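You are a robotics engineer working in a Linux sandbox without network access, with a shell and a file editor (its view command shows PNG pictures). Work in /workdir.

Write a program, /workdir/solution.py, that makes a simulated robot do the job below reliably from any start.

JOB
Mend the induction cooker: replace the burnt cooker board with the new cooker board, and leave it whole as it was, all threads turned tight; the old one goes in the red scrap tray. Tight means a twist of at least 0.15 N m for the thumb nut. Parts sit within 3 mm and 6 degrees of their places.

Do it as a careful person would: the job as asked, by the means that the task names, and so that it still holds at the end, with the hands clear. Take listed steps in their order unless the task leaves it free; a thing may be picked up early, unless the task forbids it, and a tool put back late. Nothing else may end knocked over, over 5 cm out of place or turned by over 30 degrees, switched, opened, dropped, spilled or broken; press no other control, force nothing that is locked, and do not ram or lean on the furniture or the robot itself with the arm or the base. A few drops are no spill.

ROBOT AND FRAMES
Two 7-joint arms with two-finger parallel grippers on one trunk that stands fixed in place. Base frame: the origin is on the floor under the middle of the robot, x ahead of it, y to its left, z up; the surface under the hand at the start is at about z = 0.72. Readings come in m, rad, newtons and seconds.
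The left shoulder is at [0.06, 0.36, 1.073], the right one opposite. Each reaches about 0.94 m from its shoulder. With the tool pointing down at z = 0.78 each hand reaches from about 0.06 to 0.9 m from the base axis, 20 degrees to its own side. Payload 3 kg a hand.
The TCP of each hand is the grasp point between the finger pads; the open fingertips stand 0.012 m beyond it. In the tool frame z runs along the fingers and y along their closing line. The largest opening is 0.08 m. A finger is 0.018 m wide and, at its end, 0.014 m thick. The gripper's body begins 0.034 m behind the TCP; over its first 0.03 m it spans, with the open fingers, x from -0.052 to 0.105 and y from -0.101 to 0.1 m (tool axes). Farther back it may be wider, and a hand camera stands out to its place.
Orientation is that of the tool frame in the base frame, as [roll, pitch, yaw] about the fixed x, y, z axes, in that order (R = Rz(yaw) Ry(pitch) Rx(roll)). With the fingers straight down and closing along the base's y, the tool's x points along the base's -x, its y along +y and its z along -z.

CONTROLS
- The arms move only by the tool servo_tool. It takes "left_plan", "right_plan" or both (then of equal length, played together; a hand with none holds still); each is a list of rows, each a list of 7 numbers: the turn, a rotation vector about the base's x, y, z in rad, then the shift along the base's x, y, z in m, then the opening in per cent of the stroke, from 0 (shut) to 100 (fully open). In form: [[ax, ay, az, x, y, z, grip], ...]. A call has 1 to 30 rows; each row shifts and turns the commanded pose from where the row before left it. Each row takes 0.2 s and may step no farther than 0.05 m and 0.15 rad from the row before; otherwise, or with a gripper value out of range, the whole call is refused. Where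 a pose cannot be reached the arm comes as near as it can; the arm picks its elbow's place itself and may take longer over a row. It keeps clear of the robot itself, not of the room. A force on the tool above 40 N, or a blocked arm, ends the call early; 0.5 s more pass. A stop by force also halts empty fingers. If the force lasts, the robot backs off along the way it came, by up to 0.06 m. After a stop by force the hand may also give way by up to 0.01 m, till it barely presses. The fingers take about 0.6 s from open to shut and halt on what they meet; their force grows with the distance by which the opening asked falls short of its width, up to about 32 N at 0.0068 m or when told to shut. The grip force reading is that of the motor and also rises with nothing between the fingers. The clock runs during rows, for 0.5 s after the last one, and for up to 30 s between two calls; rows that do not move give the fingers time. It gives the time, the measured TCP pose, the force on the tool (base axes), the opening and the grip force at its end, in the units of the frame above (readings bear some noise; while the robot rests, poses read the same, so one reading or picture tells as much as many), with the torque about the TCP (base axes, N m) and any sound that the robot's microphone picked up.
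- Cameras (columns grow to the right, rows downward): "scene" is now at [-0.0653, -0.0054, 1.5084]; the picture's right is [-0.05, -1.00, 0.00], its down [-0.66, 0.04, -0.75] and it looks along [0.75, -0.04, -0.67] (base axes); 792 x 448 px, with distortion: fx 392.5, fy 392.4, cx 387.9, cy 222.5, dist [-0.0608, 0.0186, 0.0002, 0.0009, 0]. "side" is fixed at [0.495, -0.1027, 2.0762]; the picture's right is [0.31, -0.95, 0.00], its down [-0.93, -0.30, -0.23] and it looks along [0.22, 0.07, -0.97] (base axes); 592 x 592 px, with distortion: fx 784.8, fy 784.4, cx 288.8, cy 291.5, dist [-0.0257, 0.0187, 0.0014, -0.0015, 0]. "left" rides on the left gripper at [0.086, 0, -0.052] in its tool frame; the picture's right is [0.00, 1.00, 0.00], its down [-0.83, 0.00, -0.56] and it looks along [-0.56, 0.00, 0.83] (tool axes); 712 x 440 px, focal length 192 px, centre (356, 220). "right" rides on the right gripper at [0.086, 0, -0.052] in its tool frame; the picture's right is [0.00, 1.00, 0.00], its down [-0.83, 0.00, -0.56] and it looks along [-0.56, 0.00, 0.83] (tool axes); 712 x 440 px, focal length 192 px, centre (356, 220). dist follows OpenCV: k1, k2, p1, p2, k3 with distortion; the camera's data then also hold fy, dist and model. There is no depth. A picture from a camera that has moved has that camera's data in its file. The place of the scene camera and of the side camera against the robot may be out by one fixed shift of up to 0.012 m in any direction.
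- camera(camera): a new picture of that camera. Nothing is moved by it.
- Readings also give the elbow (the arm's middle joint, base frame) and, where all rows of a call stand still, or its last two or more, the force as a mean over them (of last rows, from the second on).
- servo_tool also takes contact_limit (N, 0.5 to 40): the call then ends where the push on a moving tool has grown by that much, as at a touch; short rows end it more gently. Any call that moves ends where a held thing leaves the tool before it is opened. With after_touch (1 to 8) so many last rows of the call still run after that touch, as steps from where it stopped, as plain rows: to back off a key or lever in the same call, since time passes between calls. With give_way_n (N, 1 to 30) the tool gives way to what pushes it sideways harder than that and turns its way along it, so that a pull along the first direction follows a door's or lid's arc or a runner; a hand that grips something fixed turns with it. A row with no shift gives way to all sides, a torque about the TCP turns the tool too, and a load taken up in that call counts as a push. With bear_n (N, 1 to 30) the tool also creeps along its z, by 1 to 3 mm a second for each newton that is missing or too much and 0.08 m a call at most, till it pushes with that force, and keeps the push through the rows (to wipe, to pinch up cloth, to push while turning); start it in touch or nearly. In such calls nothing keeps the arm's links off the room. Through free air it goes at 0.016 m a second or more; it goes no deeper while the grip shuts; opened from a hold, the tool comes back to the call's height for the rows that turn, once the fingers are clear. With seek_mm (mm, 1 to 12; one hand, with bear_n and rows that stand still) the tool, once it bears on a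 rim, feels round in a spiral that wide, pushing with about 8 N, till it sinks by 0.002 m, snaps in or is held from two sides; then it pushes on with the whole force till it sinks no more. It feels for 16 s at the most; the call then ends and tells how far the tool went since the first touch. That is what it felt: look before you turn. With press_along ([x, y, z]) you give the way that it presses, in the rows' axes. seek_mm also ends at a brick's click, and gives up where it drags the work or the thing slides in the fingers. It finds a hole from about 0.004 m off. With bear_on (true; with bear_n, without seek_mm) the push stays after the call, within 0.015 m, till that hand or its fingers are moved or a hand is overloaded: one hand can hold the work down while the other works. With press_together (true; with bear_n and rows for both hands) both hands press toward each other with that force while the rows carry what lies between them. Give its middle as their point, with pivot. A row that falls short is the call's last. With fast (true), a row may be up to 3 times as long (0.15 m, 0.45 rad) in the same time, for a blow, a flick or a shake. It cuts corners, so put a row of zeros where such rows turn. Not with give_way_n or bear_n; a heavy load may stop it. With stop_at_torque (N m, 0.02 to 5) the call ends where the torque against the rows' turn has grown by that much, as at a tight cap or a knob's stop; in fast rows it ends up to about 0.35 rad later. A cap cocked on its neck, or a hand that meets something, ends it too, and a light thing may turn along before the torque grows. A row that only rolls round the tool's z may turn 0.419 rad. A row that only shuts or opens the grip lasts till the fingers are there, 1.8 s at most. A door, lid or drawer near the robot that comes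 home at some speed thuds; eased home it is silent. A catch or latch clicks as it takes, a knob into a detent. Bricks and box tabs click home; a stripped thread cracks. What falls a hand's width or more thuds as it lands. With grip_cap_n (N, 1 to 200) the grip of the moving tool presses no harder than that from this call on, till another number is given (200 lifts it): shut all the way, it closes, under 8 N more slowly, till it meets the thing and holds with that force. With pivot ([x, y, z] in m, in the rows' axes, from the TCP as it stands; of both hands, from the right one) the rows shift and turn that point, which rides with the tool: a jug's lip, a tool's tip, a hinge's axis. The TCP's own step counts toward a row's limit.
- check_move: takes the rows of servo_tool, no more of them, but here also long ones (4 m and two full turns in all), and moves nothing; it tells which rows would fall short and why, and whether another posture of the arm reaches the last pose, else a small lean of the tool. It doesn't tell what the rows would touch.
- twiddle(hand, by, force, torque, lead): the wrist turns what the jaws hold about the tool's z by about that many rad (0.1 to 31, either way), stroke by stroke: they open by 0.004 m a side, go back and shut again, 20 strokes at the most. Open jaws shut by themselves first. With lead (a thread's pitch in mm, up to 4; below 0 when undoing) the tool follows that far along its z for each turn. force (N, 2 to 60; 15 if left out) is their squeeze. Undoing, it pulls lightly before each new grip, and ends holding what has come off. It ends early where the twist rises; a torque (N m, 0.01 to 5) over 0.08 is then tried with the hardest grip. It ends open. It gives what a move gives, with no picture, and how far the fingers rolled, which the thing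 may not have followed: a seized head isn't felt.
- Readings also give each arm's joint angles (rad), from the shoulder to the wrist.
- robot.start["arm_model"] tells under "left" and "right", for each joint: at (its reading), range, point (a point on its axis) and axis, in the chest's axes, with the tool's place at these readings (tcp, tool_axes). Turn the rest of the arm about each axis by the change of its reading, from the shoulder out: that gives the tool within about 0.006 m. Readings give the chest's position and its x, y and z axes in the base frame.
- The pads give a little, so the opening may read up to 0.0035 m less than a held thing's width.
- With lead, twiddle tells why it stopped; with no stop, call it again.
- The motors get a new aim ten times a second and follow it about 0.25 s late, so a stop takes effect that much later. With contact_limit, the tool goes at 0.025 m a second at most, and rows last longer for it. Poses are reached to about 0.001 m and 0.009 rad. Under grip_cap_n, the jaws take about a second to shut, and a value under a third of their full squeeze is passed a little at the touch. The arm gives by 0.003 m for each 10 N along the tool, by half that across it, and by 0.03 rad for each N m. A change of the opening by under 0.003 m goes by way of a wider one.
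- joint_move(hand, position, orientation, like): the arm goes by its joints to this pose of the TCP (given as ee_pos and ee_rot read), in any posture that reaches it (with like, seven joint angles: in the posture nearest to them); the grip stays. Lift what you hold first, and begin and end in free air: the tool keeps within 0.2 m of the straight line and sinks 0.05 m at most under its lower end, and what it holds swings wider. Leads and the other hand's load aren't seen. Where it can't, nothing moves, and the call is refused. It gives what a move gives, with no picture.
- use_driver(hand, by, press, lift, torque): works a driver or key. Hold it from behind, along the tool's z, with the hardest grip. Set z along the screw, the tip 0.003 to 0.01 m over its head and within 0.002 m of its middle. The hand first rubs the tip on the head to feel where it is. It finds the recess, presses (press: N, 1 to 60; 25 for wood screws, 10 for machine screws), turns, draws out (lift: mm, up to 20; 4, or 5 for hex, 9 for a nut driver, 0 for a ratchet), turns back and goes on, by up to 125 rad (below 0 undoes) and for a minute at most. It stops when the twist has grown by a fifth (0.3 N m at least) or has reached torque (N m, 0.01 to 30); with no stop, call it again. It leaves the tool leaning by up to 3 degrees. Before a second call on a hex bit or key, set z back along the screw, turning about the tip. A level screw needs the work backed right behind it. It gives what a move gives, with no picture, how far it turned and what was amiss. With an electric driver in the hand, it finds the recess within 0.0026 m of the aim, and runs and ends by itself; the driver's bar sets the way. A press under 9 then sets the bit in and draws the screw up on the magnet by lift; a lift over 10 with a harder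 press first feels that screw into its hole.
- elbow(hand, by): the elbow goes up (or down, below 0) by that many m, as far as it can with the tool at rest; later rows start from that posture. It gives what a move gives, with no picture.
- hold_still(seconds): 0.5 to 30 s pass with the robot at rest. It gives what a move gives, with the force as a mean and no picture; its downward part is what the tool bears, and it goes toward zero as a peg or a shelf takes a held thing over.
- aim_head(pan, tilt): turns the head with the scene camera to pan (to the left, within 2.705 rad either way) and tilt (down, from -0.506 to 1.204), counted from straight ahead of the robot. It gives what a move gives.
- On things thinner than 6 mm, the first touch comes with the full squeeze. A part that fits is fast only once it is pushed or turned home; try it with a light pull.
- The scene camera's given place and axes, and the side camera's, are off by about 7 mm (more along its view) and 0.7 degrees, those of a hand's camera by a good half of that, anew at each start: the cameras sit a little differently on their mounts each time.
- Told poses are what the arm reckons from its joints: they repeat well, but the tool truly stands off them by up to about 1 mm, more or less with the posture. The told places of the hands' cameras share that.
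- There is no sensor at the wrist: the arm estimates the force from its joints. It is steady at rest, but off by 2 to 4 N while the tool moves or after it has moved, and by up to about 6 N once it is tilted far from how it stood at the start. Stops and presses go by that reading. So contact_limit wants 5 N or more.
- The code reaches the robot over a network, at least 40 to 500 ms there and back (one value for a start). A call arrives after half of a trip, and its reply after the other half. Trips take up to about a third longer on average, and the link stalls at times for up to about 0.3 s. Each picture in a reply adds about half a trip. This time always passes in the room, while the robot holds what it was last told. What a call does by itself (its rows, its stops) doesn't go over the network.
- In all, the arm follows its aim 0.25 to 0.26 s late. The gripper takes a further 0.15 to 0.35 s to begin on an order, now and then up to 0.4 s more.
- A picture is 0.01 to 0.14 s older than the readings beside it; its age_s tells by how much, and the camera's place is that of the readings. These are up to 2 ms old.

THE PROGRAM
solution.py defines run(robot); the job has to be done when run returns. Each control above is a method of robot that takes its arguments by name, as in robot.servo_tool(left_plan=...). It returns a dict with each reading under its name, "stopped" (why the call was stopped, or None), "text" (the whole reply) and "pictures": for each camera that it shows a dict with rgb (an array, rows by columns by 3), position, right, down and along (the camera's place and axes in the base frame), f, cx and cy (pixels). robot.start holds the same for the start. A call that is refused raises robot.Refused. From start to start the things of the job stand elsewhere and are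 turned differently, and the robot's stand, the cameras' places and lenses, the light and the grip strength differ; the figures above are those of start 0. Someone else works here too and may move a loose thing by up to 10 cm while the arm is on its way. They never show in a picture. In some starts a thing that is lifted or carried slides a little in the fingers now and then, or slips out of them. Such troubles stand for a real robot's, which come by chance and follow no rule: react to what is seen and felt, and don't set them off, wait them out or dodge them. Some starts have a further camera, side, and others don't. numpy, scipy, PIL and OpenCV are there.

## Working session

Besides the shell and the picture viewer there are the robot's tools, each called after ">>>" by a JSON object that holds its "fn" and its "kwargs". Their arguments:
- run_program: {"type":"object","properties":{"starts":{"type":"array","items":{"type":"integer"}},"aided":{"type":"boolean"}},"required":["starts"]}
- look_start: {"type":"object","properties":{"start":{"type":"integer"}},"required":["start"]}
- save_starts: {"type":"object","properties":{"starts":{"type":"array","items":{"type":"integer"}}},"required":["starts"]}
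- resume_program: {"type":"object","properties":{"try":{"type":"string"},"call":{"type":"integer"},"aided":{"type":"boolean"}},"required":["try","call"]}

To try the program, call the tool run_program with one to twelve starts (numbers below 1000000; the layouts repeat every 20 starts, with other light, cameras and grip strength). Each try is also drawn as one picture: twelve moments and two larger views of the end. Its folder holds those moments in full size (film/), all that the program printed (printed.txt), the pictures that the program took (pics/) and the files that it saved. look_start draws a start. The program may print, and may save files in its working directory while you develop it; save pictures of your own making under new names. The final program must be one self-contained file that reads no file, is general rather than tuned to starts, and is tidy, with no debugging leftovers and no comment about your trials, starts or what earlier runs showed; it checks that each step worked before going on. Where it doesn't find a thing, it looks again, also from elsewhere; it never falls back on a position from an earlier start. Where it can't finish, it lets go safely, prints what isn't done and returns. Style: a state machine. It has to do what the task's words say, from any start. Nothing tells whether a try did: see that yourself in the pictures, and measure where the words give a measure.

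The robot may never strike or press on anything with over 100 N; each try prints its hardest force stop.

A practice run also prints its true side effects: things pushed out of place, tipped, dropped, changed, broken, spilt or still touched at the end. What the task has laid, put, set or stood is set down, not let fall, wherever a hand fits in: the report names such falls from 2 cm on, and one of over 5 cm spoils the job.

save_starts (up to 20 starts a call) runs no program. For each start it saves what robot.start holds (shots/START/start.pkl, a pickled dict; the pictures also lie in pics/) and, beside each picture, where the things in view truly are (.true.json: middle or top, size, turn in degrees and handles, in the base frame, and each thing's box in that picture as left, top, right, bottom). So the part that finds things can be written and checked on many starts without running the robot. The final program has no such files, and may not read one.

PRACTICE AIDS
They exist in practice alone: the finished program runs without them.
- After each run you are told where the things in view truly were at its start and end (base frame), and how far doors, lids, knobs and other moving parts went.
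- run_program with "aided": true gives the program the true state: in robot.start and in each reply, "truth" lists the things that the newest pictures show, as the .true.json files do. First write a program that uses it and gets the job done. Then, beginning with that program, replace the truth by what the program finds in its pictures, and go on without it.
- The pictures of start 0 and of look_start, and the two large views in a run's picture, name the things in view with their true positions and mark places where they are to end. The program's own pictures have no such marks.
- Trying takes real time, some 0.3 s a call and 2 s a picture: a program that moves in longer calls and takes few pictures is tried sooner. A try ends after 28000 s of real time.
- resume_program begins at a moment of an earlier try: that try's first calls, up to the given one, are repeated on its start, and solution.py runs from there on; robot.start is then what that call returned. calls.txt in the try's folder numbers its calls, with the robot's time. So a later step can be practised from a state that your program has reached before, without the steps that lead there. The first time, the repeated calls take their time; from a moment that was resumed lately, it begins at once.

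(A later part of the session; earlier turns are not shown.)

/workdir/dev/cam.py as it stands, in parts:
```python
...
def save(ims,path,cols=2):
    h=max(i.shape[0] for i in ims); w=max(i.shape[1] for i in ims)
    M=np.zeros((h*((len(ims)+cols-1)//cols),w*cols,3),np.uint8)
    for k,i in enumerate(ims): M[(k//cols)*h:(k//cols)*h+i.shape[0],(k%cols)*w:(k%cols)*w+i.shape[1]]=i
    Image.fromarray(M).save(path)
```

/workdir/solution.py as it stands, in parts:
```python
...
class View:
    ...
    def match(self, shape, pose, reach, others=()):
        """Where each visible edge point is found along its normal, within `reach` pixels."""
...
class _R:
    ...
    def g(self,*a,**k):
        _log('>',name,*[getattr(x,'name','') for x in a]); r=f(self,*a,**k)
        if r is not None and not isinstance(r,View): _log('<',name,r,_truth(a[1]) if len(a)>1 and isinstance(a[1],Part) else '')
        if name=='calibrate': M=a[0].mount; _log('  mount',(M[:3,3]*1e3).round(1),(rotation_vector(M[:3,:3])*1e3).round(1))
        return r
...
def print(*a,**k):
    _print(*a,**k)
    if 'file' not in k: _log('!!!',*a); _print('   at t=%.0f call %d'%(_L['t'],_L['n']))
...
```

View /workdir/runs/012_start12/film.png

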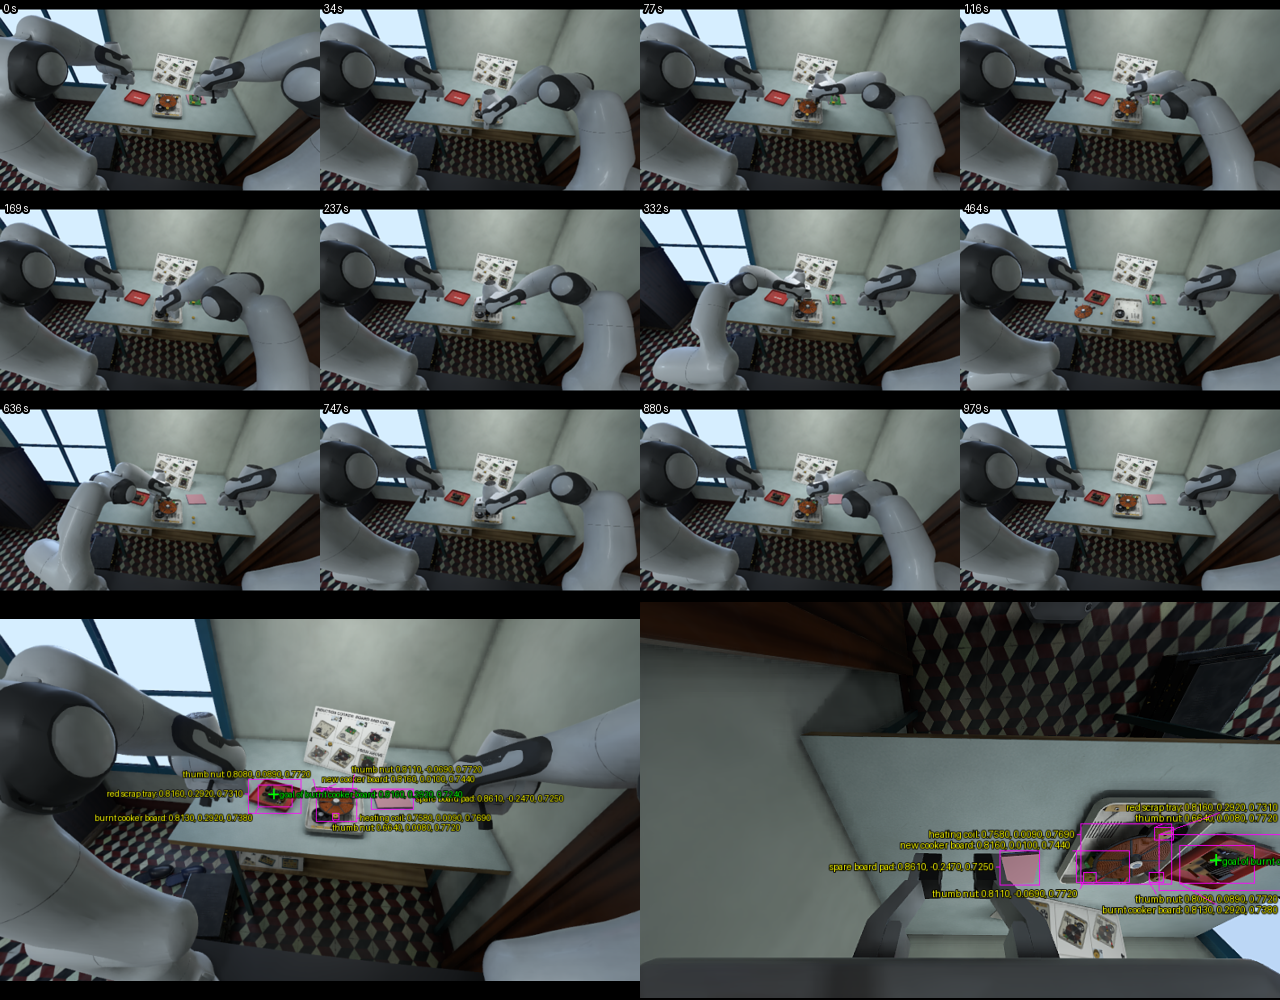

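```bash
cd /workdir; awk '$1>646 && $1<800' runs/012_start0/dbg.txt | grep -v 'find cooker' | cut -c1-200 | head -130
```

```text
 646.8 #333    . l 11 [739.4, 86.8, 783.9] F [-1.0, -1.8, -0.5] Tz -0.23 w 0.029
 646.8 #333 > centre_on left thumb nut
 648.0 #335    . l 1 [739.3, 86.5, 782.6] F [-0.6, -2.2, 0.1] Tz -0.25 w 0.029
 648.0 #335 < centre_on 0.0016046502578599409 true(740 87 766 y-38 t0)
 652.1 #336    . l 15 [739.0, 87.3, 781.9] F [-0.5, -0.4, -0.6] Tz -0.22 w 0.0208
 655.4 #337    . l 11 [739.3, 87.3, 782.5] F [-0.5, -1.6, -0.2] Tz -0.33 w 0.0288
 660.3 #338    . l 15 [739.3, 87.5, 781.9] F [1.2, 3.0, -3.8] Tz -0.25 w 0.0215
 664.3 #339    . l 11 [739.1, 86.4, 782.5] F [0.4, 0.4, 1.3] Tz -0.38 w 0.0295
 664.3 #339 > centre_on left thumb nut
 665.6 #341    . l 1 [738.7, 87.8, 780.9] F [0.1, 0.5, 1.4] Tz -0.42 w 0.0295
 665.6 #341 < centre_on 0.0003708802030774061 true(739 87 765 y-133 t0)
 669.6 #342    . l 15 [738.0, 87.7, 781.2] F [2.1, -1.4, 0.3] Tz -0.23 w 0.021
 672.9 #343    . l 11 [738.3, 87.5, 781.1] F [0.1, -2.6, -2.4] Tz -0.31 w 0.029
 672.9 #343 > centre_on left thumb nut
 674.2 #345    . l 1 [737.5, 87.5, 780.9] F [0.7, -2.4, -1.8] Tz -0.17 w 0.029
 674.2 #345 < centre_on 7.148731159012378e-05 true(738 88 764 y93 t0)
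 678.3 #346    . l 15 [737.6, 87.7, 781.0] F [1.9, -1.3, 0.1] Tz -0.29 w 0.0213
 681.7 #347    . l 11 [737.1, 87.5, 780.4] F [-0.9, -0.8, -2.2] Tz -0.38 w 0.029
 681.7 #347 > centre_on left thumb nut
 683.0 #349    . l 1 [737.1, 87.6, 781.5] F [-1.0, -0.9, -2.8] Tz -0.31 w 0.029
 683.0 #349 < centre_on 0.0001730733688521946 true(738 88 764 y92 t0)
 687.2 #350    . l 15 [737.1, 88.1, 781.8] F [-2.1, -0.9, -1.5] Tz -0.33 w 0.021
 690.3 #351    . l 11 [737.9, 87.7, 780.6] F [0.0, -1.9, -0.5] Tz -0.26 w 0.029
 690.3 #351 > centre_on left thumb nut
 691.5 #353    . l 1 [736.8, 89.0, 781.2] F [1.8, -2.7, -1.2] Tz -0.25 w 0.029
 691.5 #353 < centre_on 9.37180342364119e-05 true(738 88 764 y92 t0)
 695.6 #354    . l 15 [737.2, 89.0, 781.4] F [-0.1, -2.1, -1.8] Tz -0.23 w 0.0213
 698.9 #355    . l 11 [736.7, 88.6, 780.0] F [1.8, -1.1, -0.8] Tz -0.32 w 0.0293
 698.9 #355 > centre_on left thumb nut
 700.1 #357    . l 1 [736.7, 88.8, 780.8] F [2.0, -1.0, -0.6] Tz -0.42 w 0.0293
 700.1 #357 < centre_on 5.67953127532661e-05 true(737 89 764 y91 t0)
 700.1 #357 > holds_twist left
 701.2 #358    . l 1 [736.8, 88.8, 780.8] F [2.2, -0.6, -0.6] Tz -0.3 w 0.0215
 702.2 #359    . l 2 [736.7, 88.7, 780.8] F [3.0, -2.1, -1.6] Tz -0.05 w 0.0215
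 703.3 #360    . l 2 [736.8, 88.9, 780.8] F [0.7, -1.7, -0.5] Tz -0.16 w 0.0215
 704.4 #361    . l 2 [736.9, 89.1, 780.8] F [1.2, -1.8, -1.0] Tz -0.12 w 0.0215
 705.5 #362    . l 2 [737.0, 89.2, 780.8] F [2.0, -3.0, -0.9] Tz -0.01 w 0.0215
 706.6 #363    . l 2 [736.8, 88.9, 780.8] F [0.7, -2.7, -0.9] Tz -0.17 w 0.0213
 707.7 #364    . l 2 [736.6, 88.8, 780.8] F [0.8, -1.1, -2.2] Tz -0.37 w 0.021
 708.8 #365    . l 2 [736.6, 88.8, 780.8] F [-0.9, 0.1, -1.3] Tz -0.39 w 0.021
 709.9 #366    . l 2 [736.7, 88.9, 780.8] F [-0.8, 0.4, -0.6] Tz -0.34 w 0.0208
 710.9 #367    . l 2 [736.8, 89.0, 780.8] F [-0.8, 0.3, -1.0] Tz -0.06 w 0.0208
 712.0 #368    . l 2 [736.8, 89.0, 780.8] F [-1.2, -0.2, -1.2] Tz -0.19 w 0.0208
 713.1 #369    . l 2 [736.8, 89.0, 780.8] F [0.3, 0.5, -1.6] Tz -0.07 w 0.0208
 714.2 #370    . l 2 [736.8, 89.0, 780.8] F [0.2, 0.5, -1.6] Tz -0.08 w 0.021
 714.2 #370 < holds_twist False 
 717.9 #371    . l 13 [736.4, 89.3, 779.9] F [-1.3, -2.5, -2.0] Tz -0.17 w 0.0215
 720.9 #372    . l 11 [736.9, 89.5, 780.7] F [1.0, 0.6, -1.2] Tz -0.33 w 0.0293
 720.9 #372 > centre_on left thumb nut
 722.1 #374    . l 1 [735.6, 89.3, 780.6] F [1.2, 1.5, -1.6] Tz -0.29 w 0.0293
 722.1 #374 < centre_on 8.310836148217593e-05 true(737 89 764 y90 t0)
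 722.1 #374 > holds_twist left
 723.4 #375    . l 1 [735.9, 89.2, 780.8] F [2.7, 0.2, -2.4] Tz -0.15 w 0.0215
 724.5 #376    . l 2 [736.0, 89.4, 780.8] F [0.0, 0.8, -2.0] Tz -0.13 w 0.0215
 725.6 #377    . l 2 [736.1, 89.6, 780.8] F [2.3, 0.4, -2.1] Tz -0.09 w 0.0215
 726.7 #378    . l 2 [735.8, 89.3, 780.8] F [-1.9, 1.5, -1.2] Tz -0.15 w 0.0215
 727.8 #379    . l 2 [735.7, 89.2, 780.8] F [0.6, 1.0, -1.4] Tz -0.18 w 0.0215
 728.9 #380    . l 2 [736.0, 89.5, 780.8] F [0.7, -0.8, -2.2] Tz -0.15 w 0.0215
 729.9 #381    . l 2 [736.2, 89.3, 780.8] F [-1.3, 1.4, -0.3] Tz -0.12 w 0.0213
 731.0 #382    . l 2 [736.1, 89.3, 780.8] F [-0.6, -0.6, -2.2] Tz -0.2 w 0.021
 732.1 #383    . l 2 [735.9, 89.1, 780.8] F [-0.9, 0.3, -1.6] Tz -0.38 w 0.021
 733.2 #384    . l 2 [735.8, 89.0, 780.8] F [0.8, -1.0, -3.0] Tz -0.1 w 0.0208
 734.3 #385    . l 2 [735.8, 89.1, 780.8] F [1.2, -1.0, -3.8] Tz -0.04 w 0.0208
 735.4 #386    . l 2 [736.0, 89.2, 780.8] F [0.8, 0.0, -2.6] Tz -0.03 w 0.0208
 736.4 #387    . l 2 [736.2, 89.4, 780.8] F [1.4, -1.2, -2.7] Tz 0.0 w 0.021
 736.4 #387 < holds_twist False 
 739.7 #388    . l 13 [736.0, 89.9, 779.8] F [1.0, -0.8, -1.3] Tz -0.27 w 0.0215
 743.0 #389    . l 11 [736.3, 90.6, 780.1] F [0.1, -0.3, -0.3] Tz -0.18 w 0.0295
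 743.0 #389 > centre_on left thumb nut
 744.2 #391    . l 1 [735.7, 89.4, 780.6] F [-0.2, -1.2, 0.8] Tz -0.34 w 0.0295
 744.2 #391 < centre_on 0.00010634497470052295 true(736 90 764 y88 t0)
 744.2 #391 > holds_twist left
 745.5 #392    . l 1 [735.8, 89.5, 780.6] F [0.7, -1.9, 1.0] Tz -0.27 w 0.0215
 746.6 #393    . l 2 [735.9, 89.6, 780.6] F [-0.7, -1.4, 2.6] Tz -0.06 w 0.0215
 747.7 #394    . l 2 [735.8, 89.4, 780.6] F [2.0, -3.2, 2.0] Tz -0.04 w 0.0215
 748.8 #395    . l 2 [735.7, 89.3, 780.6] F [-1.3, -1.5, 1.8] Tz -0.23 w 0.0215
 749.9 #396    . l 2 [735.7, 89.4, 780.6] F [0.3, -4.0, 0.6] Tz -0.38 w 0.0215
 750.9 #397    . l 2 [735.9, 89.7, 780.6] F [1.4, -3.0, 0.6] Tz -0.1 w 0.0215
 752.0 #398    . l 2 [736.2, 90.2, 780.4] F [-0.5, -3.6, 0.2] Tz -0.14 w 0.0215
 753.1 #399    . l 2 [736.0, 89.9, 780.4] F [-0.2, -2.4, 0.4] Tz -0.19 w 0.0213
 754.2 #400    . l 2 [735.7, 89.6, 780.6] F [-2.3, -0.4, 1.1] Tz -0.29 w 0.021
 755.3 #401    . l 2 [735.7, 89.6, 780.6] F [-0.1, -0.7, -0.6] Tz -0.45 w 0.0208
 756.4 #402    . l 2 [735.8, 89.8, 780.6] F [-0.2, -1.7, -0.8] Tz -0.31 w 0.0208
 757.5 #403    . l 2 [736.0, 89.9, 780.6] F [-0.7, -2.5, -1.2] Tz 0.07 w 0.0208
 758.6 #404    . l 2 [735.9, 89.8, 780.6] F [-0.7, 0.2, -0.7] Tz 0.11 w 0.0208
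 758.6 #404 < holds_twist False 
 762.2 #405    . l 13 [735.7, 89.9, 779.9] F [-0.7, 1.3, 0.4] Tz -0.04 w 0.0215
 765.5 #406    . l 11 [735.8, 90.2, 780.3] F [-0.7, -1.2, -1.1] Tz -0.31 w 0.0295
 765.5 #406 > centre_on left thumb nut
 766.7 #408    . l 1 [735.1, 89.6, 781.3] F [-0.3, -0.9, -2.2] Tz -0.23 w 0.0295
 766.7 #408 < centre_on 3.245593478673481e-05 true(736 90 764 y87 t0)
 766.7 #408 > holds_twist left
 768.0 #409    . l 1 [735.4, 89.5, 781.3] F [3.4, -3.3, -2.1] Tz -0.22 w 0.0215
 769.1 #410    . l 2 [735.6, 89.8, 781.3] F [-0.3, -1.4, -2.0] Tz -0.12 w 0.0215
 770.2 #411    . l 2 [735.7, 90.1, 781.1] F [-0.5, -0.1, -1.7] Tz -0.18 w 0.0215
 771.3 #412    . l 2 [735.4, 89.8, 781.1] F [-0.7, 0.1, -1.5] Tz -0.26 w 0.0215
 772.4 #413    . l 2 [735.3, 89.6, 781.1] F [-1.7, 0.0, -0.8] Tz -0.21 w 0.0215
 773.5 #414    . l 2 [735.5, 89.9, 781.1] F [-1.4, -0.3, 0.4] Tz -0.36 w 0.0215
 774.5 #415    . l 2 [735.6, 90.0, 781.1] F [2.0, -1.3, -0.6] Tz 0.04 w 0.0215
 775.6 #416    . l 2 [735.5, 89.9, 781.1] F [1.1, -1.4, 0.1] Tz -0.18 w 0.0213
 776.7 #417    . l 2 [735.5, 89.9, 781.1] F [0.8, -1.4, 0.2] Tz -0.13 w 0.021
 777.8 #418    . l 2 [735.3, 89.8, 781.1] F [-1.1, -1.2, -1.1] Tz -0.26 w 0.021
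 778.9 #419    . l 2 [735.2, 89.8, 781.1] F [-1.8, -0.4, -0.7] Tz -0.38 w 0.0208
 779.9 #420    . l 2 [735.3, 89.8, 781.1] F [-1.4, 0.1, -1.3] Tz -0.05 w 0.0208
 781.0 #421    . l 2 [735.4, 89.9, 781.1] F [0.9, -0.7, -2.6] Tz -0.08 w 0.0208
 781.0 #421 < holds_twist False 
 784.3 #422    . l 13 [734.7, 89.9, 780.2] F [-0.2, -1.8, -0.1] Tz 0.04 w 0.0215
 787.6 #423    . l 11 [735.1, 90.0, 781.0] F [0.8, -0.5, -1.7] Tz -0.3 w 0.0295
 787.6 #423 > centre_on left thumb nut
 788.9 #425    . l 1 [735.1, 90.0, 780.8] F [0.4, -0.4, -1.0] Tz -0.25 w 0.0295
 788.9 #425 < centre_on 4.7957245641994106e-05 true(736 90 764 y86 t0)
 788.9 #425 > holds_twist left
 790.1 #426    . l 1 [734.4, 89.7, 780.8] F [0.6, -2.0, -1.0] Tz -0.3 w 0.0213
 791.2 #427    . l 2 [734.5, 90.0, 780.8] F [0.5, -1.4, -1.0] Tz -0.07 w 0.0215
 792.3 #428    . l 2 [734.6, 90.0, 780.8] F [-0.7, -0.9, 0.1] Tz -0.14 w 0.0215
 793.4 #429    . l 2 [734.4, 89.8, 780.8] F [-0.1, -2.2, -0.5] Tz -0.14 w 0.0215
 794.5 #430    . l 2 [734.1, 89.6, 780.8] F [-1.3, -0.5, 0.1] Tz -0.18 w 0.0215
 795.5 #431    . l 2 [734.2, 89.7, 780.8] F [1.3, -2.0, -1.1] Tz -0.01 w 0.0215
 796.6 #432    . l 2 [734.2, 89.8, 780.8] F [-0.1, -1.0, -1.0] Tz -0.11 w 0.0215
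 797.7 #433    . l 2 [734.4, 90.0, 780.8] F [-0.8, -0.1, -2.0] Tz -0.05 w 0.0213
 798.8 #434    . l 2 [734.2, 89.9, 780.8] F [-2.3, 0.5, -0.4] Tz -0.11 w 0.0213
 799.9 #435    . l 2 [734.1, 89.9, 780.7] F [-1.7, 0.7, -0.8] Tz -0.23 w 0.021
```

```bash
cd /workdir; awk '$1>780 && $1<900' runs/012_start12/dbg.txt | grep -v 'find cooker' | cut -c1-200 | head -90
```

```text
 782.5 #426    . r 15 [593.6, 7.2, 781.6] F [-1.2, -1.2, 1.7] Tz -0.02 w 0.0212
 785.7 #427    . r 11 [593.0, 8.5, 782.5] F [-0.2, 1.1, 2.0] Tz 0.0 w 0.0295
 789.8 #428    . r 15 [593.3, 7.5, 782.0] F [3.3, -1.3, 0.3] Tz -0.09 w 0.0209
 793.2 #429    . r 11 [591.9, 8.5, 782.1] F [-1.9, -0.9, 1.2] Tz -0.02 w 0.0288
 793.2 #429 > centre_on right thumb nut
 794.2 #431    . r 1 [593.2, 7.4, 780.9] F [-2.7, -1.2, 1.3] Tz -0.02 w 0.0288
 794.2 #431 < centre_on 0.0003997212282200735 true(593 8 765 y-129 t0)
 797.8 #432    . r 15 [593.2, 7.8, 780.7] F [-0.7, 1.4, -0.5] Tz -0.12 w 0.0209 stopped in row 10 (right hand): the torque grew by the amount asked; the commanded pose is now the measured one
 800.1 #433    . r 7 [593.7, 7.8, 780.7] F [-1.1, 1.2, 2.3] Tz -0.12 w 0.0288
 800.1 #433 > centre_on right thumb nut
 801.1 #435    . r 1 [592.8, 7.4, 780.2] F [-0.5, 0.7, 1.9] Tz -0.02 w 0.0288
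 801.1 #435 < centre_on 6.078503723627726e-05 true(592 8 764 y106 t0)
 801.1 #435 > holds_twist right
 802.2 #436    . r 1 [592.9, 7.5, 780.2] F [0.2, 2.1, 1.7] Tz 0.0 w 0.0212
 803.2 #437    . r 2 [592.8, 7.5, 780.2] F [-0.2, 0.4, 1.5] Tz 0.29 w 0.0212
 804.2 #438    . r 2 [592.7, 7.5, 780.2] F [0.3, 0.9, 1.3] Tz 0.24 w 0.0212
 805.2 #439    . r 2 [592.5, 7.5, 780.2] F [-1.8, 0.4, 1.4] Tz 0.15 w 0.0212
 806.2 #440    . r 2 [592.5, 7.6, 780.2] F [-0.9, 0.2, 1.5] Tz 0.14 w 0.0212
 807.2 #441    . r 2 [592.5, 7.6, 780.2] F [-1.3, -1.6, 2.0] Tz 0.02 w 0.0212
 808.2 #442    . r 2 [592.6, 7.6, 780.2] F [0.1, -0.9, 0.8] Tz 0.12 w 0.0212
 809.2 #443    . r 2 [592.7, 7.6, 780.2] F [0.0, 0.0, 0.7] Tz -0.06 w 0.0212
 810.2 #444    . r 2 [592.7, 7.6, 780.2] F [0.7, 0.2, 1.5] Tz -0.02 w 0.0209
 811.2 #445    . r 2 [592.8, 7.6, 780.2] F [0.2, 0.3, 0.6] Tz -0.16 w 0.0209
 812.2 #446    . r 2 [592.8, 7.6, 780.2] F [-0.1, 0.6, 1.5] Tz 0.07 w 0.0209
 813.2 #447    . r 2 [592.8, 7.6, 780.2] F [-1.1, -0.8, 1.5] Tz 0.34 w 0.0209
 814.2 #448    . r 2 [592.8, 7.7, 780.2] F [0.4, 1.9, 1.4] Tz 0.4 w 0.0209
 814.2 #448 < holds_twist True 
 815.4 #449    . r 1 [592.7, 7.6, 780.1] F [-0.7, -0.2, 1.5] Tz 0.14 w 0.0356
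 817.0 #450    . r 5 [592.8, 6.8, 810.0] F [-0.5, 0.0, 0.6] Tz -0.1 w 0.0356
 817.0 #450 < tighten_nut State.START_NUT 
 817.0 #450 > start_nut
 821.4 #451    . r 19 [627.1, -201.0, 839.6] F [-2.0, 0.9, 0.6] Tz -0.11 w 0.0356
 821.4 #452   find thumb nut True (626.4 -201.1 719.3 y-0.22 t0.00) 0.79 true(626 -200 720 y-41 t0) 0.0s
 821.4 #452 > pick right thumb nut 
 823.1 #453    . r 5 [626.3, -201.5, 762.0] F [-1.1, 0.0, 0.9] Tz 0.05 w 0.0356
 823.1 #454   find thumb nut True (626.8 -201.0 718.9 y0.00 t0.00) 1.00 true(626 -200 720 y-41 t0) 0.0s
 824.1 #455    . r 1 [627.8, -201.4, 757.1] F [-0.9, 0.0, 0.5] Tz 0.22 w 0.0356
 826.3 #456    . r 8 [627.7, -201.4, 734.8] F [-1.5, 0.9, 1.0] Tz 0.18 w 0.0356
 827.5 #457    . r 1 [627.6, -201.5, 734.7] F [-1.2, 1.2, 1.2] Tz 0.22 w 0.0212
 829.7 #458    . r 8 [627.5, -201.4, 749.7] F [-0.9, -0.4, 0.1] Tz -0.05 w 0.0212
 829.7 #459   find thumb nut True (627.6 -200.9 734.1 y-0.10 t0.00) 0.89 true(626 -201 735 y-41 t0) 0.0s
 835.7 #460    . r 26 [739.6, -69.1, 799.4] F [-1.1, 1.1, -0.3] Tz -0.05 w 0.0209
 835.7 #460 > line_up right thumb nut  
 835.7 #461   find thumb nut True (740.2 -69.5 784.1 y171.99 t0.00) 0.89 true(741 -69 785 y125 t0) 0.0s
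 836.7 #462    . r 1 [738.3, -69.4, 799.4] F [-1.3, 0.4, 0.2] Tz 0.02 w 0.0209
 838.1 #463    . r 4 [738.7, -69.2, 790.3] F [-0.4, 0.2, 1.0] Tz 0.02 w 0.0209
 838.1 #464   find thumb nut True (738.2 -69.3 774.7 y172.52 t0.00) 0.88 true(739 -69 776 y126 t0) 0.0s
 838.1 #464 > rest_height right thumb nut 
 841.3 #465    . r 23 [738.8, -69.2, 785.2] F [-1.3, 0.1, 1.3] Tz 0.22 w 0.0209 stopped in row 12 (right hand): the force on the tool changed by as much as was asked; the commanded pose now lies on th
 841.3 #465 < rest_height 0.005778825936896825 true(739 -69 776 y126 t0)
 844.7 #466    . r 14 [739.5, -69.8, 784.5] F [3.3, -0.9, 0.4] Tz -0.09 w 0.0209
 844.7 #466 > comes_free right
 845.7 #467    . r 2 [738.6, -70.8, 784.7] F [2.6, -1.5, -5.4] Tz -0.03 w 0.0209
 846.5 #468    . r 1 [738.6, -70.8, 784.7] F [-0.1, -3.1, -0.4] Tz -0.01 w 0.0209
 846.5 #468 < comes_free False 
 849.7 #469    . r 11 [737.9, -68.4, 785.2] F [-0.1, 0.0, 0.6] Tz -0.12 w 0.0288
 849.7 #469 < start_nut State.TIGHTEN_NUT 
 849.7 #469 > tighten_nut
 849.7 #469 > centre_on right thumb nut
 850.7 #471    . r 1 [738.3, -69.8, 785.2] F [0.2, -0.7, 0.3] Tz -0.02 w 0.0288
 850.7 #471 < centre_on 0.00532767499124831 true(738 -70 770 y-109 t0)
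 855.4 #472    . r 15 [738.6, -70.1, 784.8] F [-0.5, 0.4, 0.6] Tz -0.03 w 0.0212
 859.6 #473    . r 11 [738.9, -70.2, 784.9] F [-1.3, 0.4, 0.0] Tz 0.03 w 0.0292
 863.4 #474    . r 15 [738.2, -69.7, 784.8] F [-0.9, 0.7, 0.4] Tz 0.15 w 0.0212
 866.7 #475    . r 11 [738.6, -70.5, 784.4] F [-2.0, 1.8, 0.7] Tz -0.08 w 0.0292
 871.5 #476    . r 15 [738.5, -70.5, 784.6] F [-1.7, 0.7, 0.1] Tz 0.01 w 0.0205
 874.6 #477    . r 11 [738.5, -70.1, 783.5] F [-0.5, -0.7, -0.5] Tz -0.02 w 0.0284
 874.6 #477 > centre_on right thumb nut
 875.7 #479    . r 1 [738.5, -70.0, 783.5] F [-0.2, -0.7, -0.3] Tz 0.05 w 0.0284
 875.7 #479 < centre_on 0.0033898798548515074 true(738 -70 768 y-76 t0)
 880.4 #480    . r 15 [738.2, -70.5, 783.1] F [-1.6, -0.6, -0.6] Tz 0.09 w 0.0212
 883.8 #481    . r 11 [738.1, -70.7, 784.2] F [-0.4, -0.2, 0.5] Tz -0.06 w 0.0295
 887.5 #482    . r 15 [738.4, -70.7, 783.9] F [-0.4, 1.5, -0.3] Tz -0.01 w 0.0209
 891.5 #483    . r 11 [738.7, -70.4, 783.4] F [-1.3, 1.0, 0.4] Tz 0.03 w 0.0292
 895.5 #484    . r 15 [738.6, -71.2, 782.7] F [0.6, 0.9, 0.4] Tz 0.11 w 0.0205
 898.7 #485    . r 11 [738.0, -70.5, 783.8] F [-1.0, -0.4, 0.2] Tz -0.17 w 0.0284
 898.7 #485 > centre_on right thumb nut
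 899.7 #487    . r 1 [738.1, -70.5, 781.4] F [-1.1, 0.1, 0.4] Tz 0.04 w 0.0284
 899.7 #487 < centre_on 0.001468838049166199 true(738 -70 766 y-41 t0)
```

```bash
cd /workdir; grep -l twiddle runs/*/calls.txt | head; ls dev/*.png | head -40; awk '$1>500 && $1<640' runs/012_start7/dbg.txt | cut -c1-210 | head -90
```

```text
runs/004_start0/calls.txt
runs/005_start0/calls.txt
runs/010_start0/calls.txt
dev/a.png
dev/b.png
dev/m_scene0.png
dev/m_scene1.png
 500.1 #247    . r 9 [620.8, -89.8, 839.5] F [1.3, -0.7, 0.1] Tz -0.06 w 0.0348
 500.1 #248   find cooker True (622.2 -91.7 720.0 y-0.71 t0.02) 0.90 true(622 -91 720 y-1 t0) 0.0s
 503.3 #249    . r 7 [758.5, -278.7, 910.9] F [0.7, -0.7, -1.3] Tz 0.07 w 0.0348
 503.3 #250   find new board True (799.7 -409.5 728.3 y142.18 t7.11) 0.88 true(798 -409 720 y142 t7) 0.7s
 503.3 #250 < seat_board State.TURN_BOARD 
 503.3 #250 > turn_board
 503.3 #250 > free_spot right new board  
 506.5 #251    . r 7 [518.2, -378.9, 960.2] F [0.5, -0.7, 0.7] Tz -0.02 w 0.0348
 506.5 #252 < free_spot [ 0.638 -0.45 ] true(798 -409 720 y142 t7)
 510.0 #253    . r 8 [798.7, -409.0, 840.2] F [-0.4, -0.2, -0.5] Tz 0.1 w 0.0348
 510.0 #254   find new board True (799.6 -408.0 729.2 y142.24 t7.26) 0.86 true(798 -409 720 y142 t7) 0.0s
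 510.0 #254 > pick right new board 
 513.2 #255    . r 11 [798.5, -409.7, 775.6] F [1.0, 0.0, 0.0] Tz 0.01 w 0.054
 513.2 #256   find new board True (799.1 -407.7 730.4 y142.23 t7.14) 0.79 true(798 -409 720 y142 t7) 0.0s
 514.6 #257    . r 1 [798.1, -409.6, 771.9] F [1.0, -0.5, 0.3] Tz 0.07 w 0.054
 516.9 #258    . r 8 [797.6, -409.0, 750.3] F [0.7, 0.0, 0.4] Tz 0.05 w 0.054
 518.8 #259    . r 1 [797.7, -409.4, 750.3] F [0.3, -0.5, -0.3] Tz 0.03 w 0.0396
 521.1 #260    . r 8 [797.6, -409.2, 765.7] F [0.9, -0.6, -1.9] Tz -0.04 w 0.0396
 521.1 #261   find new board True (798.6 -407.8 745.2 y142.22 t7.01) 0.72 true(798 -408 735 y142 t7) 0.0s
 521.1 #261 > set_down right new board 
 526.6 #262    . r 22 [636.9, -448.7, 805.7] F [0.8, -0.4, -1.9] Tz -0.01 w 0.0396
 526.6 #263   find new board True (638.1 -450.0 785.2 y10.03 t0.00) 0.66 true(637 -449 784 y10 t0) 0.2s
 528.0 #264    . r 1 [637.3, -449.0, 805.6] F [0.8, -0.4, -2.2] Tz -0.02 w 0.0396
 530.9 #265    . r 20 [637.3, -449.3, 777.4] F [0.8, -1.4, -0.2] Tz 0.01 w 0.0 stopped in row 12 (right hand): the held thing left the tool; the commanded pose is now the measured one
 530.9 #265 !!! While trying to lay the new board ready: stopped in row 12 (right hand): the held thing left the tool
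 530.9 #265 > let_go
 532.7 #266    . r 1 [637.1, -449.3, 777.3] F [0.8, -1.0, 0.0] Tz 0.0 w 0.0101
 534.4 #267    . r 5 [636.9, -449.5, 819.5] F [0.9, -0.1, -0.8] Tz 0.0 w 0.0101
 534.4 #267 > turn_board
 534.4 #267 > free_spot right new board  
 537.3 #268    . r 11 [519.8, -379.7, 959.1] F [1.2, -1.3, -1.2] Tz -0.02 w 0.0101
 537.3 #269 < free_spot [ 0.71  -0.598] true(638 -449 720 y11 t0)
 539.5 #270    . r 5 [636.7, -449.8, 839.6] F [1.1, -1.9, 1.1] Tz -0.03 w 0.0101
 539.5 #271   find new board True (638.7 -449.6 719.7 y11.09 t0.09) 0.84 true(638 -449 720 y11 t0) 0.0s
 539.5 #271 > pick right new board 
 543.9 #272    . r 17 [638.9, -449.9, 765.3] F [1.8, -0.1, 0.6] Tz 0.09 w 0.054
 543.9 #273   find new board True (638.1 -449.5 720.4 y11.06 t0.11) 0.83 true(638 -449 720 y11 t0) 0.0s
 545.2 #274    . r 1 [637.5, -447.9, 762.1] F [1.2, -0.9, 0.8] Tz 0.05 w 0.054
 547.3 #275    . r 7 [638.2, -447.6, 740.5] F [0.3, -0.1, 0.7] Tz 0.12 w 0.054
 549.1 #276    . r 1 [637.6, -447.9, 740.7] F [1.4, -0.4, 0.0] Tz 0.11 w 0.0396
 551.4 #277    . r 8 [637.4, -448.3, 756.2] F [1.9, -0.2, -2.5] Tz -0.1 w 0.0396
 551.4 #278   find new board True (637.9 -449.8 736.2 y11.30 t0.00) 0.67 true(638 -449 735 y11 t0) 0.2s
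 551.4 #278 > set_down right new board 
 553.9 #279    . r 18 [643.4, -460.1, 803.6] F [0.7, -1.0, -0.6] Tz -0.13 w 0.0 stopped in row 7 (right hand): the held thing left the tool; the commanded pose is now the measured one
 553.9 #279 !!! While trying to lay the new board ready: stopped in row 7 (right hand): the held thing left the tool
 553.9 #279 > let_go
 555.2 #280    . r 1 [643.3, -459.9, 803.8] F [0.3, -1.0, 0.2] Tz -0.13 w 0.0101
 556.3 #281    . r 2 [643.5, -459.6, 820.0] F [0.7, -1.1, 0.3] Tz -0.09 w 0.0101
 556.3 #281 > turn_board
 556.3 #281 > free_spot right new board  
 559.4 #282    . r 12 [519.6, -379.8, 960.9] F [0.0, -1.1, -0.8] Tz 0.06 w 0.0101
 559.4 #283 < free_spot [ 0.622 -0.616] true(640 -450 720 y10 t0)
 561.5 #284    . r 5 [642.3, -459.6, 840.9] F [0.1, 0.5, 0.3] Tz 0.0 w 0.0101
 561.5 #285   find new board True (641.5 -450.7 719.8 y10.37 t0.21) 0.84 true(640 -450 720 y10 t0) 0.3s
 561.5 #285 > pick right new board 
 566.2 #286    . r 17 [641.1, -450.3, 766.8] F [0.5, 0.2, 0.2] Tz 0.07 w 0.0542
 566.2 #287   find new board True (640.7 -450.4 720.7 y10.33 t0.11) 0.82 true(640 -450 720 y10 t0) 0.0s
 567.4 #288    . r 1 [640.9, -449.5, 762.5] F [0.2, -0.4, 0.2] Tz 0.14 w 0.0542
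 569.8 #289    . r 8 [640.4, -449.9, 740.1] F [-0.1, -1.6, 1.2] Tz 0.02 w 0.0542
 571.6 #290    . r 1 [640.4, -449.8, 740.2] F [-0.5, -1.7, 0.2] Tz -0.1 w 0.0396
 573.9 #291    . r 8 [640.3, -449.1, 755.4] F [1.3, -1.6, -2.4] Tz -0.11 w 0.0396
 573.9 #292   find new board True (640.7 -450.5 736.6 y10.52 t0.00) 0.65 true(641 -449 736 y10 t0) 0.2s
 573.9 #292 > set_down right new board 
 578.9 #293    . r 18 [621.3, -616.4, 804.3] F [0.6, -1.2, -0.8] Tz 0.03 w 0.0396
 578.9 #294   find new board True (622.1 -617.3 784.7 y-100.10 t0.00) 0.71 true(621 -616 784 y-100 t1) 0.0s
 580.2 #295    . r 1 [621.1, -616.4, 804.5] F [0.6, -1.6, -1.1] Tz 0.0 w 0.0396
 584.9 #296    . r 20 [620.7, -616.3, 746.5] F [0.8, -0.9, -0.7] Tz 0.07 w 0.0396
 584.9 #296 > rest_height right new board 
 588.6 #297    . r 17 [621.6, -616.7, 740.1] F [1.0, -0.3, 0.8] Tz 0.04 w 0.0396 stopped in row 15 (right hand): the force on the tool changed by as much as was asked; the commanded pose now lies on the row's l
 588.6 #297 < rest_height 0.00046647067766214523 true(621 -616 784 y-100 t1)
 589.9 #298    . r 1 [620.8, -616.2, 739.8] F [1.6, -0.4, 1.5] Tz 0.07 w 0.0547
 591.6 #299    . r 5 [620.9, -616.7, 770.0] F [1.0, 0.1, -0.7] Tz -0.08 w 0.0547
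 591.6 #300   find new board True (621.3 -616.5 720.3 y-99.99 t0.00) 0.84 true(621 -616 720 y-100 t0) 0.0s
 591.6 #300 < turn_board State.SEAT_BOARD 
 591.6 #300 > seat_board
 596.1 #301    . r 17 [621.2, -90.9, 839.5] F [1.6, -1.3, -0.6] Tz 0.09 w 0.0547
 596.1 #302   find cooker True (622.3 -91.8 720.0 y-0.70 t0.02) 0.90 true(622 -91 720 y-1 t0) 0.0s
 600.7 #303    . r 14 [619.4, -615.0, 839.2] F [0.8, 0.0, -0.7] Tz 0.06 w 0.0547
 600.7 #304   find new board True (621.6 -616.9 719.6 y-100.03 t0.00) 0.85 true(621 -616 720 y-100 t0) 0.0s
 600.7 #304 > pick right new board 
 603.5 #305    . r 5 [619.5, -616.3, 765.2] F [0.4, -1.1, 0.1] Tz 0.01 w 0.0547
 603.5 #306   find new board True (621.4 -616.5 720.5 y-100.03 t0.00) 0.84 true(621 -616 720 y-100 t0) 0.0s
 604.7 #307    . r 1 [620.9, -616.5, 761.1] F [0.3, -1.5, 0.3] Tz 0.04 w 0.0547
 606.8 #308    . r 7 [620.7, -616.2, 739.7] F [1.3, -1.6, 0.3] Tz 0.15 w 0.0547
 608.6 #309    . r 1 [620.6, -616.1, 739.8] F [1.0, -1.7, -0.1] Tz 0.11 w 0.0396
 611.0 #310    . r 8 [620.3, -615.8, 754.7] F [0.5, -1.7, -2.0] Tz -0.15 w 0.0396
 611.0 #311   find new board True (620.8 -616.7 735.6 y-100.07 t0.00) 0.68 true(620 -616 735 y-100 t0) 0.2s
 611.0 #311 > insert right new board 
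 617.4 #312    . r 26 [691.5, -92.9, 802.0] F [1.0, -1.4, -1.1] Tz 0.05 w 0.0396
 617.4 #312 > line_up right new board  
```

```bash
cd /workdir; ls runs/012_start12/film runs/012_start12/pics | head -30; python - <<'E'
from PIL import Image
import glob
fs=sorted(glob.glob('shots/*/pics/000_scene.png'))
ims=[Image.open(f) for f in ['shots/12/pics/000_scene.png','shots/3/pics/000_scene.png']]
W=Image.new('RGB',(1400,700))
for i,im in enumerate(ims):
    W.paste(im.crop((340,80,520,260)).resize((700,700),Image.LANCZOS),(700*i,0))
W.save('dev/sheet2.png')
E
```

```text
runs/012_start12/film:
00_0s.png
01_34s.png
02_77s.png
03_116s.png
04_169s.png
05_237s.png
06_332s.png
07_464s.png
08_636s.png
09_747s.png
10_880s.png
11_979s.png

runs/012_start12/pics:
000_left.json
000_left.png
000_right.json
000_right.png
000_scene.json
000_scene.png
000_side.json
000_side.png
005_right.json
005_right.png
007_right.json
007_right.png
010_right.json
010_right.png
012_right.json
```

View /workdir/dev/sheet2.png

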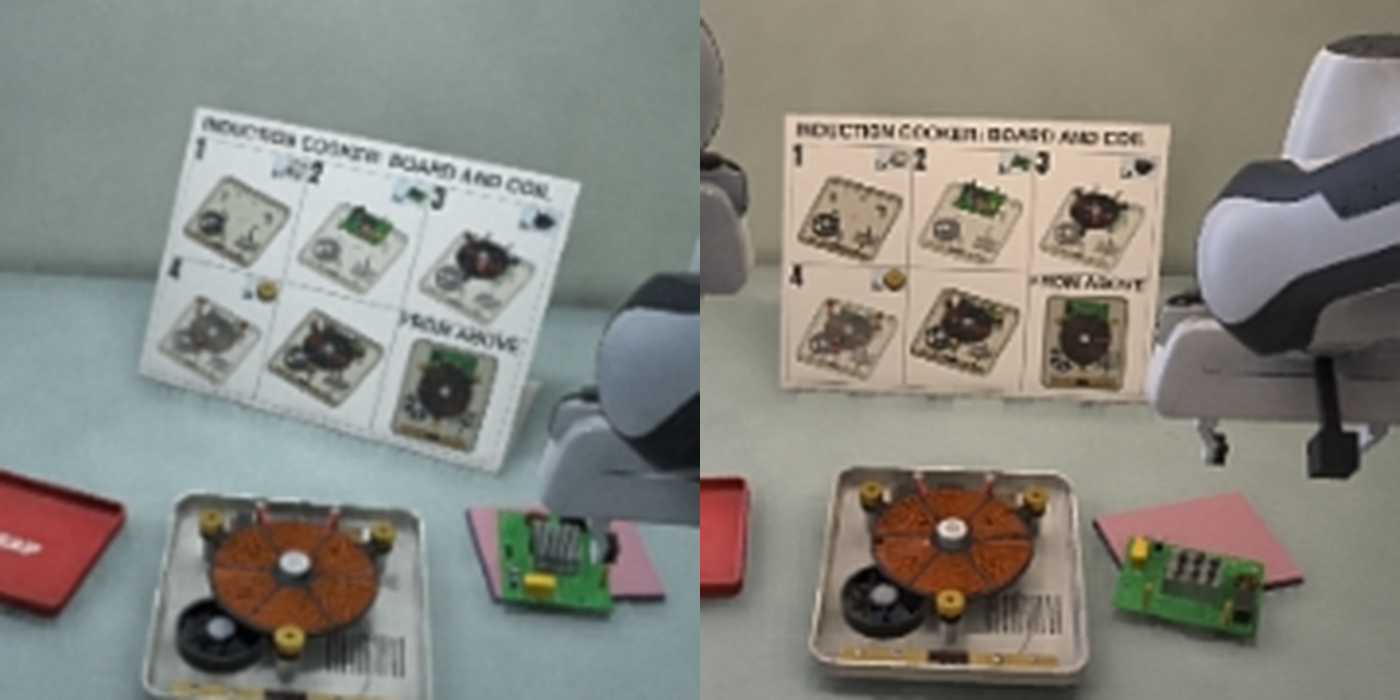

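```bash
cd /workdir; grep twiddle runs/010_start0/calls.txt runs/005_start0/calls.txt | cut -c1-300 | head; grep -i -A3 'twiddle\|rolled' runs/010_start0/printed.txt | cut -c1-300 | head -30; ls runs/00[2-9]*/pics | grep -c png
```

```text
runs/010_start0/calls.txt:318 676.5 s twiddle
runs/005_start0/calls.txt:27 102.2 s twiddle
runs/005_start0/calls.txt:28 174.6 s twiddle
runs/005_start0/calls.txt:29 205.2 s twiddle
runs/005_start0/calls.txt:54 255.7 s twiddle
runs/005_start0/calls.txt:84 358.4 s twiddle
runs/005_start0/calls.txt:85 430.2 s twiddle
runs/005_start0/calls.txt:86 460.6 s twiddle
['fingers rolled: 13.998', 'strokes: 5']
tw [0.583, 0.011, 0.772] -134.0 right t 676.5 p [0.5829 0.0103 0.7819] yaw -1.372 [0.007 0.007] F [-0.4  0.9  0.9] T [-0.18  0.01 -0.02] w 0.0348 ff 0.1
rest right t 686.5 p [0.5846 0.0094 0.7819] yaw 2.208 [-0.003 -0.001] F [-3.5 -2.3  2. ] T [-0.2   0.16 -0.11] w 0.0213 ff 31.5
turn -0.04 [0.583, 0.011, 0.772] -134.0 right t 687.6 p [0.5848 0.009  0.7819] yaw 2.173 [-0.     0.004] F [-4.4 -3.6  2.6] T [-0.22  0.14  0.2 ] w 0.021 ff 31.5
243
```

```bash
cd /workdir; grep -n -i 'rolled\|twist\|stroke' runs/00[45]_start0/printed.txt | cut -c1-330 | head -20; grep -n -B3 -A3 twiddle runs/010_start0/solution.py | cut -c1-200 | tail -30; python - <<'E'
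import re,numpy as np
for s in (0,1,7,12):
    out={'l':[],'r':[]}
    for l in open(f'runs/012_start{s}/dbg.txt'):
        m=re.match(r'\s*([\d.]+) #\d+\s+\. (\w) \d+ .* Tz (\S+) w (\S+)',l)
        if m and 0.027<float(m[4])<0.0305 and float(m[1])<1100: out[m[2]].append((float(m[1]),float(m[3])))
    for h in 'rl':
        a=np.array(out[h]); cuts=np.flatnonzero(np.diff(a[:,0])>25)+1
        print(s,h,['t%.0f %.2f±%.2f'%(g[0,0],g[:,1].mean(),g[:,1].std()) for g in np.split(a,cuts)])
E
```

```text
runs/004_start0/printed.txt:4:['fingers rolled: -16.93', 'strokes: 6'] ['stopped', 'text', 't', 'chest position', 'chest axes', 'head pan, tilt', 'fingers rolled', 'strokes', 'truth', 'pictures']
runs/004_start0/printed.txt:11:['fingers rolled: -15.708', 'strokes: 6'] ['stopped', 'text', 't', 'chest position', 'chest axes', 'head pan, tilt', 'fingers rolled', 'strokes', 'truth', 'pictures']
runs/004_start0/printed.txt:17:['fingers rolled: -6.109', 'strokes: 3', 'stopped: it has come off its thread and is still held'] ['stopped', 'text', 't', 'chest position', 'chest axes', 'head pan, tilt', 'fingers rolled', 'strokes', 'truth', 'pictures']
runs/005_start0/printed.txt:20:['fingers rolled: -16.581', 'strokes: 6']
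runs/005_start0/printed.txt:22:['fingers rolled: -15.882', 'strokes: 6']
runs/005_start0/printed.txt:24:['fingers rolled: -6.283', 'strokes: 3', 'stopped: it has come off its thread and is still held']
runs/005_start0/printed.txt:36:['the right forearm leant on something, up to 8 N', 'hardest press of base, trunk or arm so far: 46 N', 'stops so far: 1', 'fingers rolled: 0.0', 'strokes: 0', 'stopped: the jaws are shut, and hold nothing']
runs/005_start0/printed.txt:57:['hardest press of base, trunk or arm so far: 46 N', 'stops so far: 7', 'fingers rolled: -17.279', 'strokes: 7']
runs/005_start0/printed.txt:59:['hardest press of base, trunk or arm so far: 46 N', 'stops so far: 7', 'fingers rolled: -15.708', 'strokes: 6']
runs/005_start0/printed.txt:61:['hardest press of base, trunk or arm so far: 46 N', 'stops so far: 7', 'fingers rolled: -6.283', 'strokes: 3', 'stopped: it has come off its thread and is still held']
104-            if r['stopped']: break
105-            H.sync(); H.play(H.rows(grip=36)+H.rows(dst+[max(0.7815,z0-0.00064*(k+1))],yaw=mid+2.0,turn=0.41)); H.sync()
106-        if mode=='tw':
107:            r=rig.call('twiddle',hand=H.hand,by=14,force=20,torque=0.3,lead=0.3); print(extra(r)); H.show('tw '+last()); H.sync()
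108-            H.jaws(40); H.go(dst+[0.7815],mid+1); H.jaws(0)
109-        rig.call('hold_still',seconds=0.5); H.show('rest')
110-        for d in [-0.04]*5+[-0.3]+[0.04]*6:
0 r ['t52 0.03±0.03', 't180 0.06±0.07']
0 l ['t303 -0.29±0.07', 't598 -0.29±0.08']
1 r ['t60 -0.05±0.05', 't184 -0.02±0.06', 't798 -0.09±0.06', 't924 -0.06±0.07']
1 l ['t336 -0.02±0.05', 't661 -0.09±0.09']
7 r ['t54 -0.05±0.06', 't182 -0.04±0.05', 't288 -0.01±0.09', 't715 0.01±0.06', 't841 0.00±0.08', 't966 -0.00±0.05']Traceback (most recent call last):
  File "<stdin>", line 8, in <module>
IndexError: too many indices for array: array is 1-dimensional, but 2 were indexed
```

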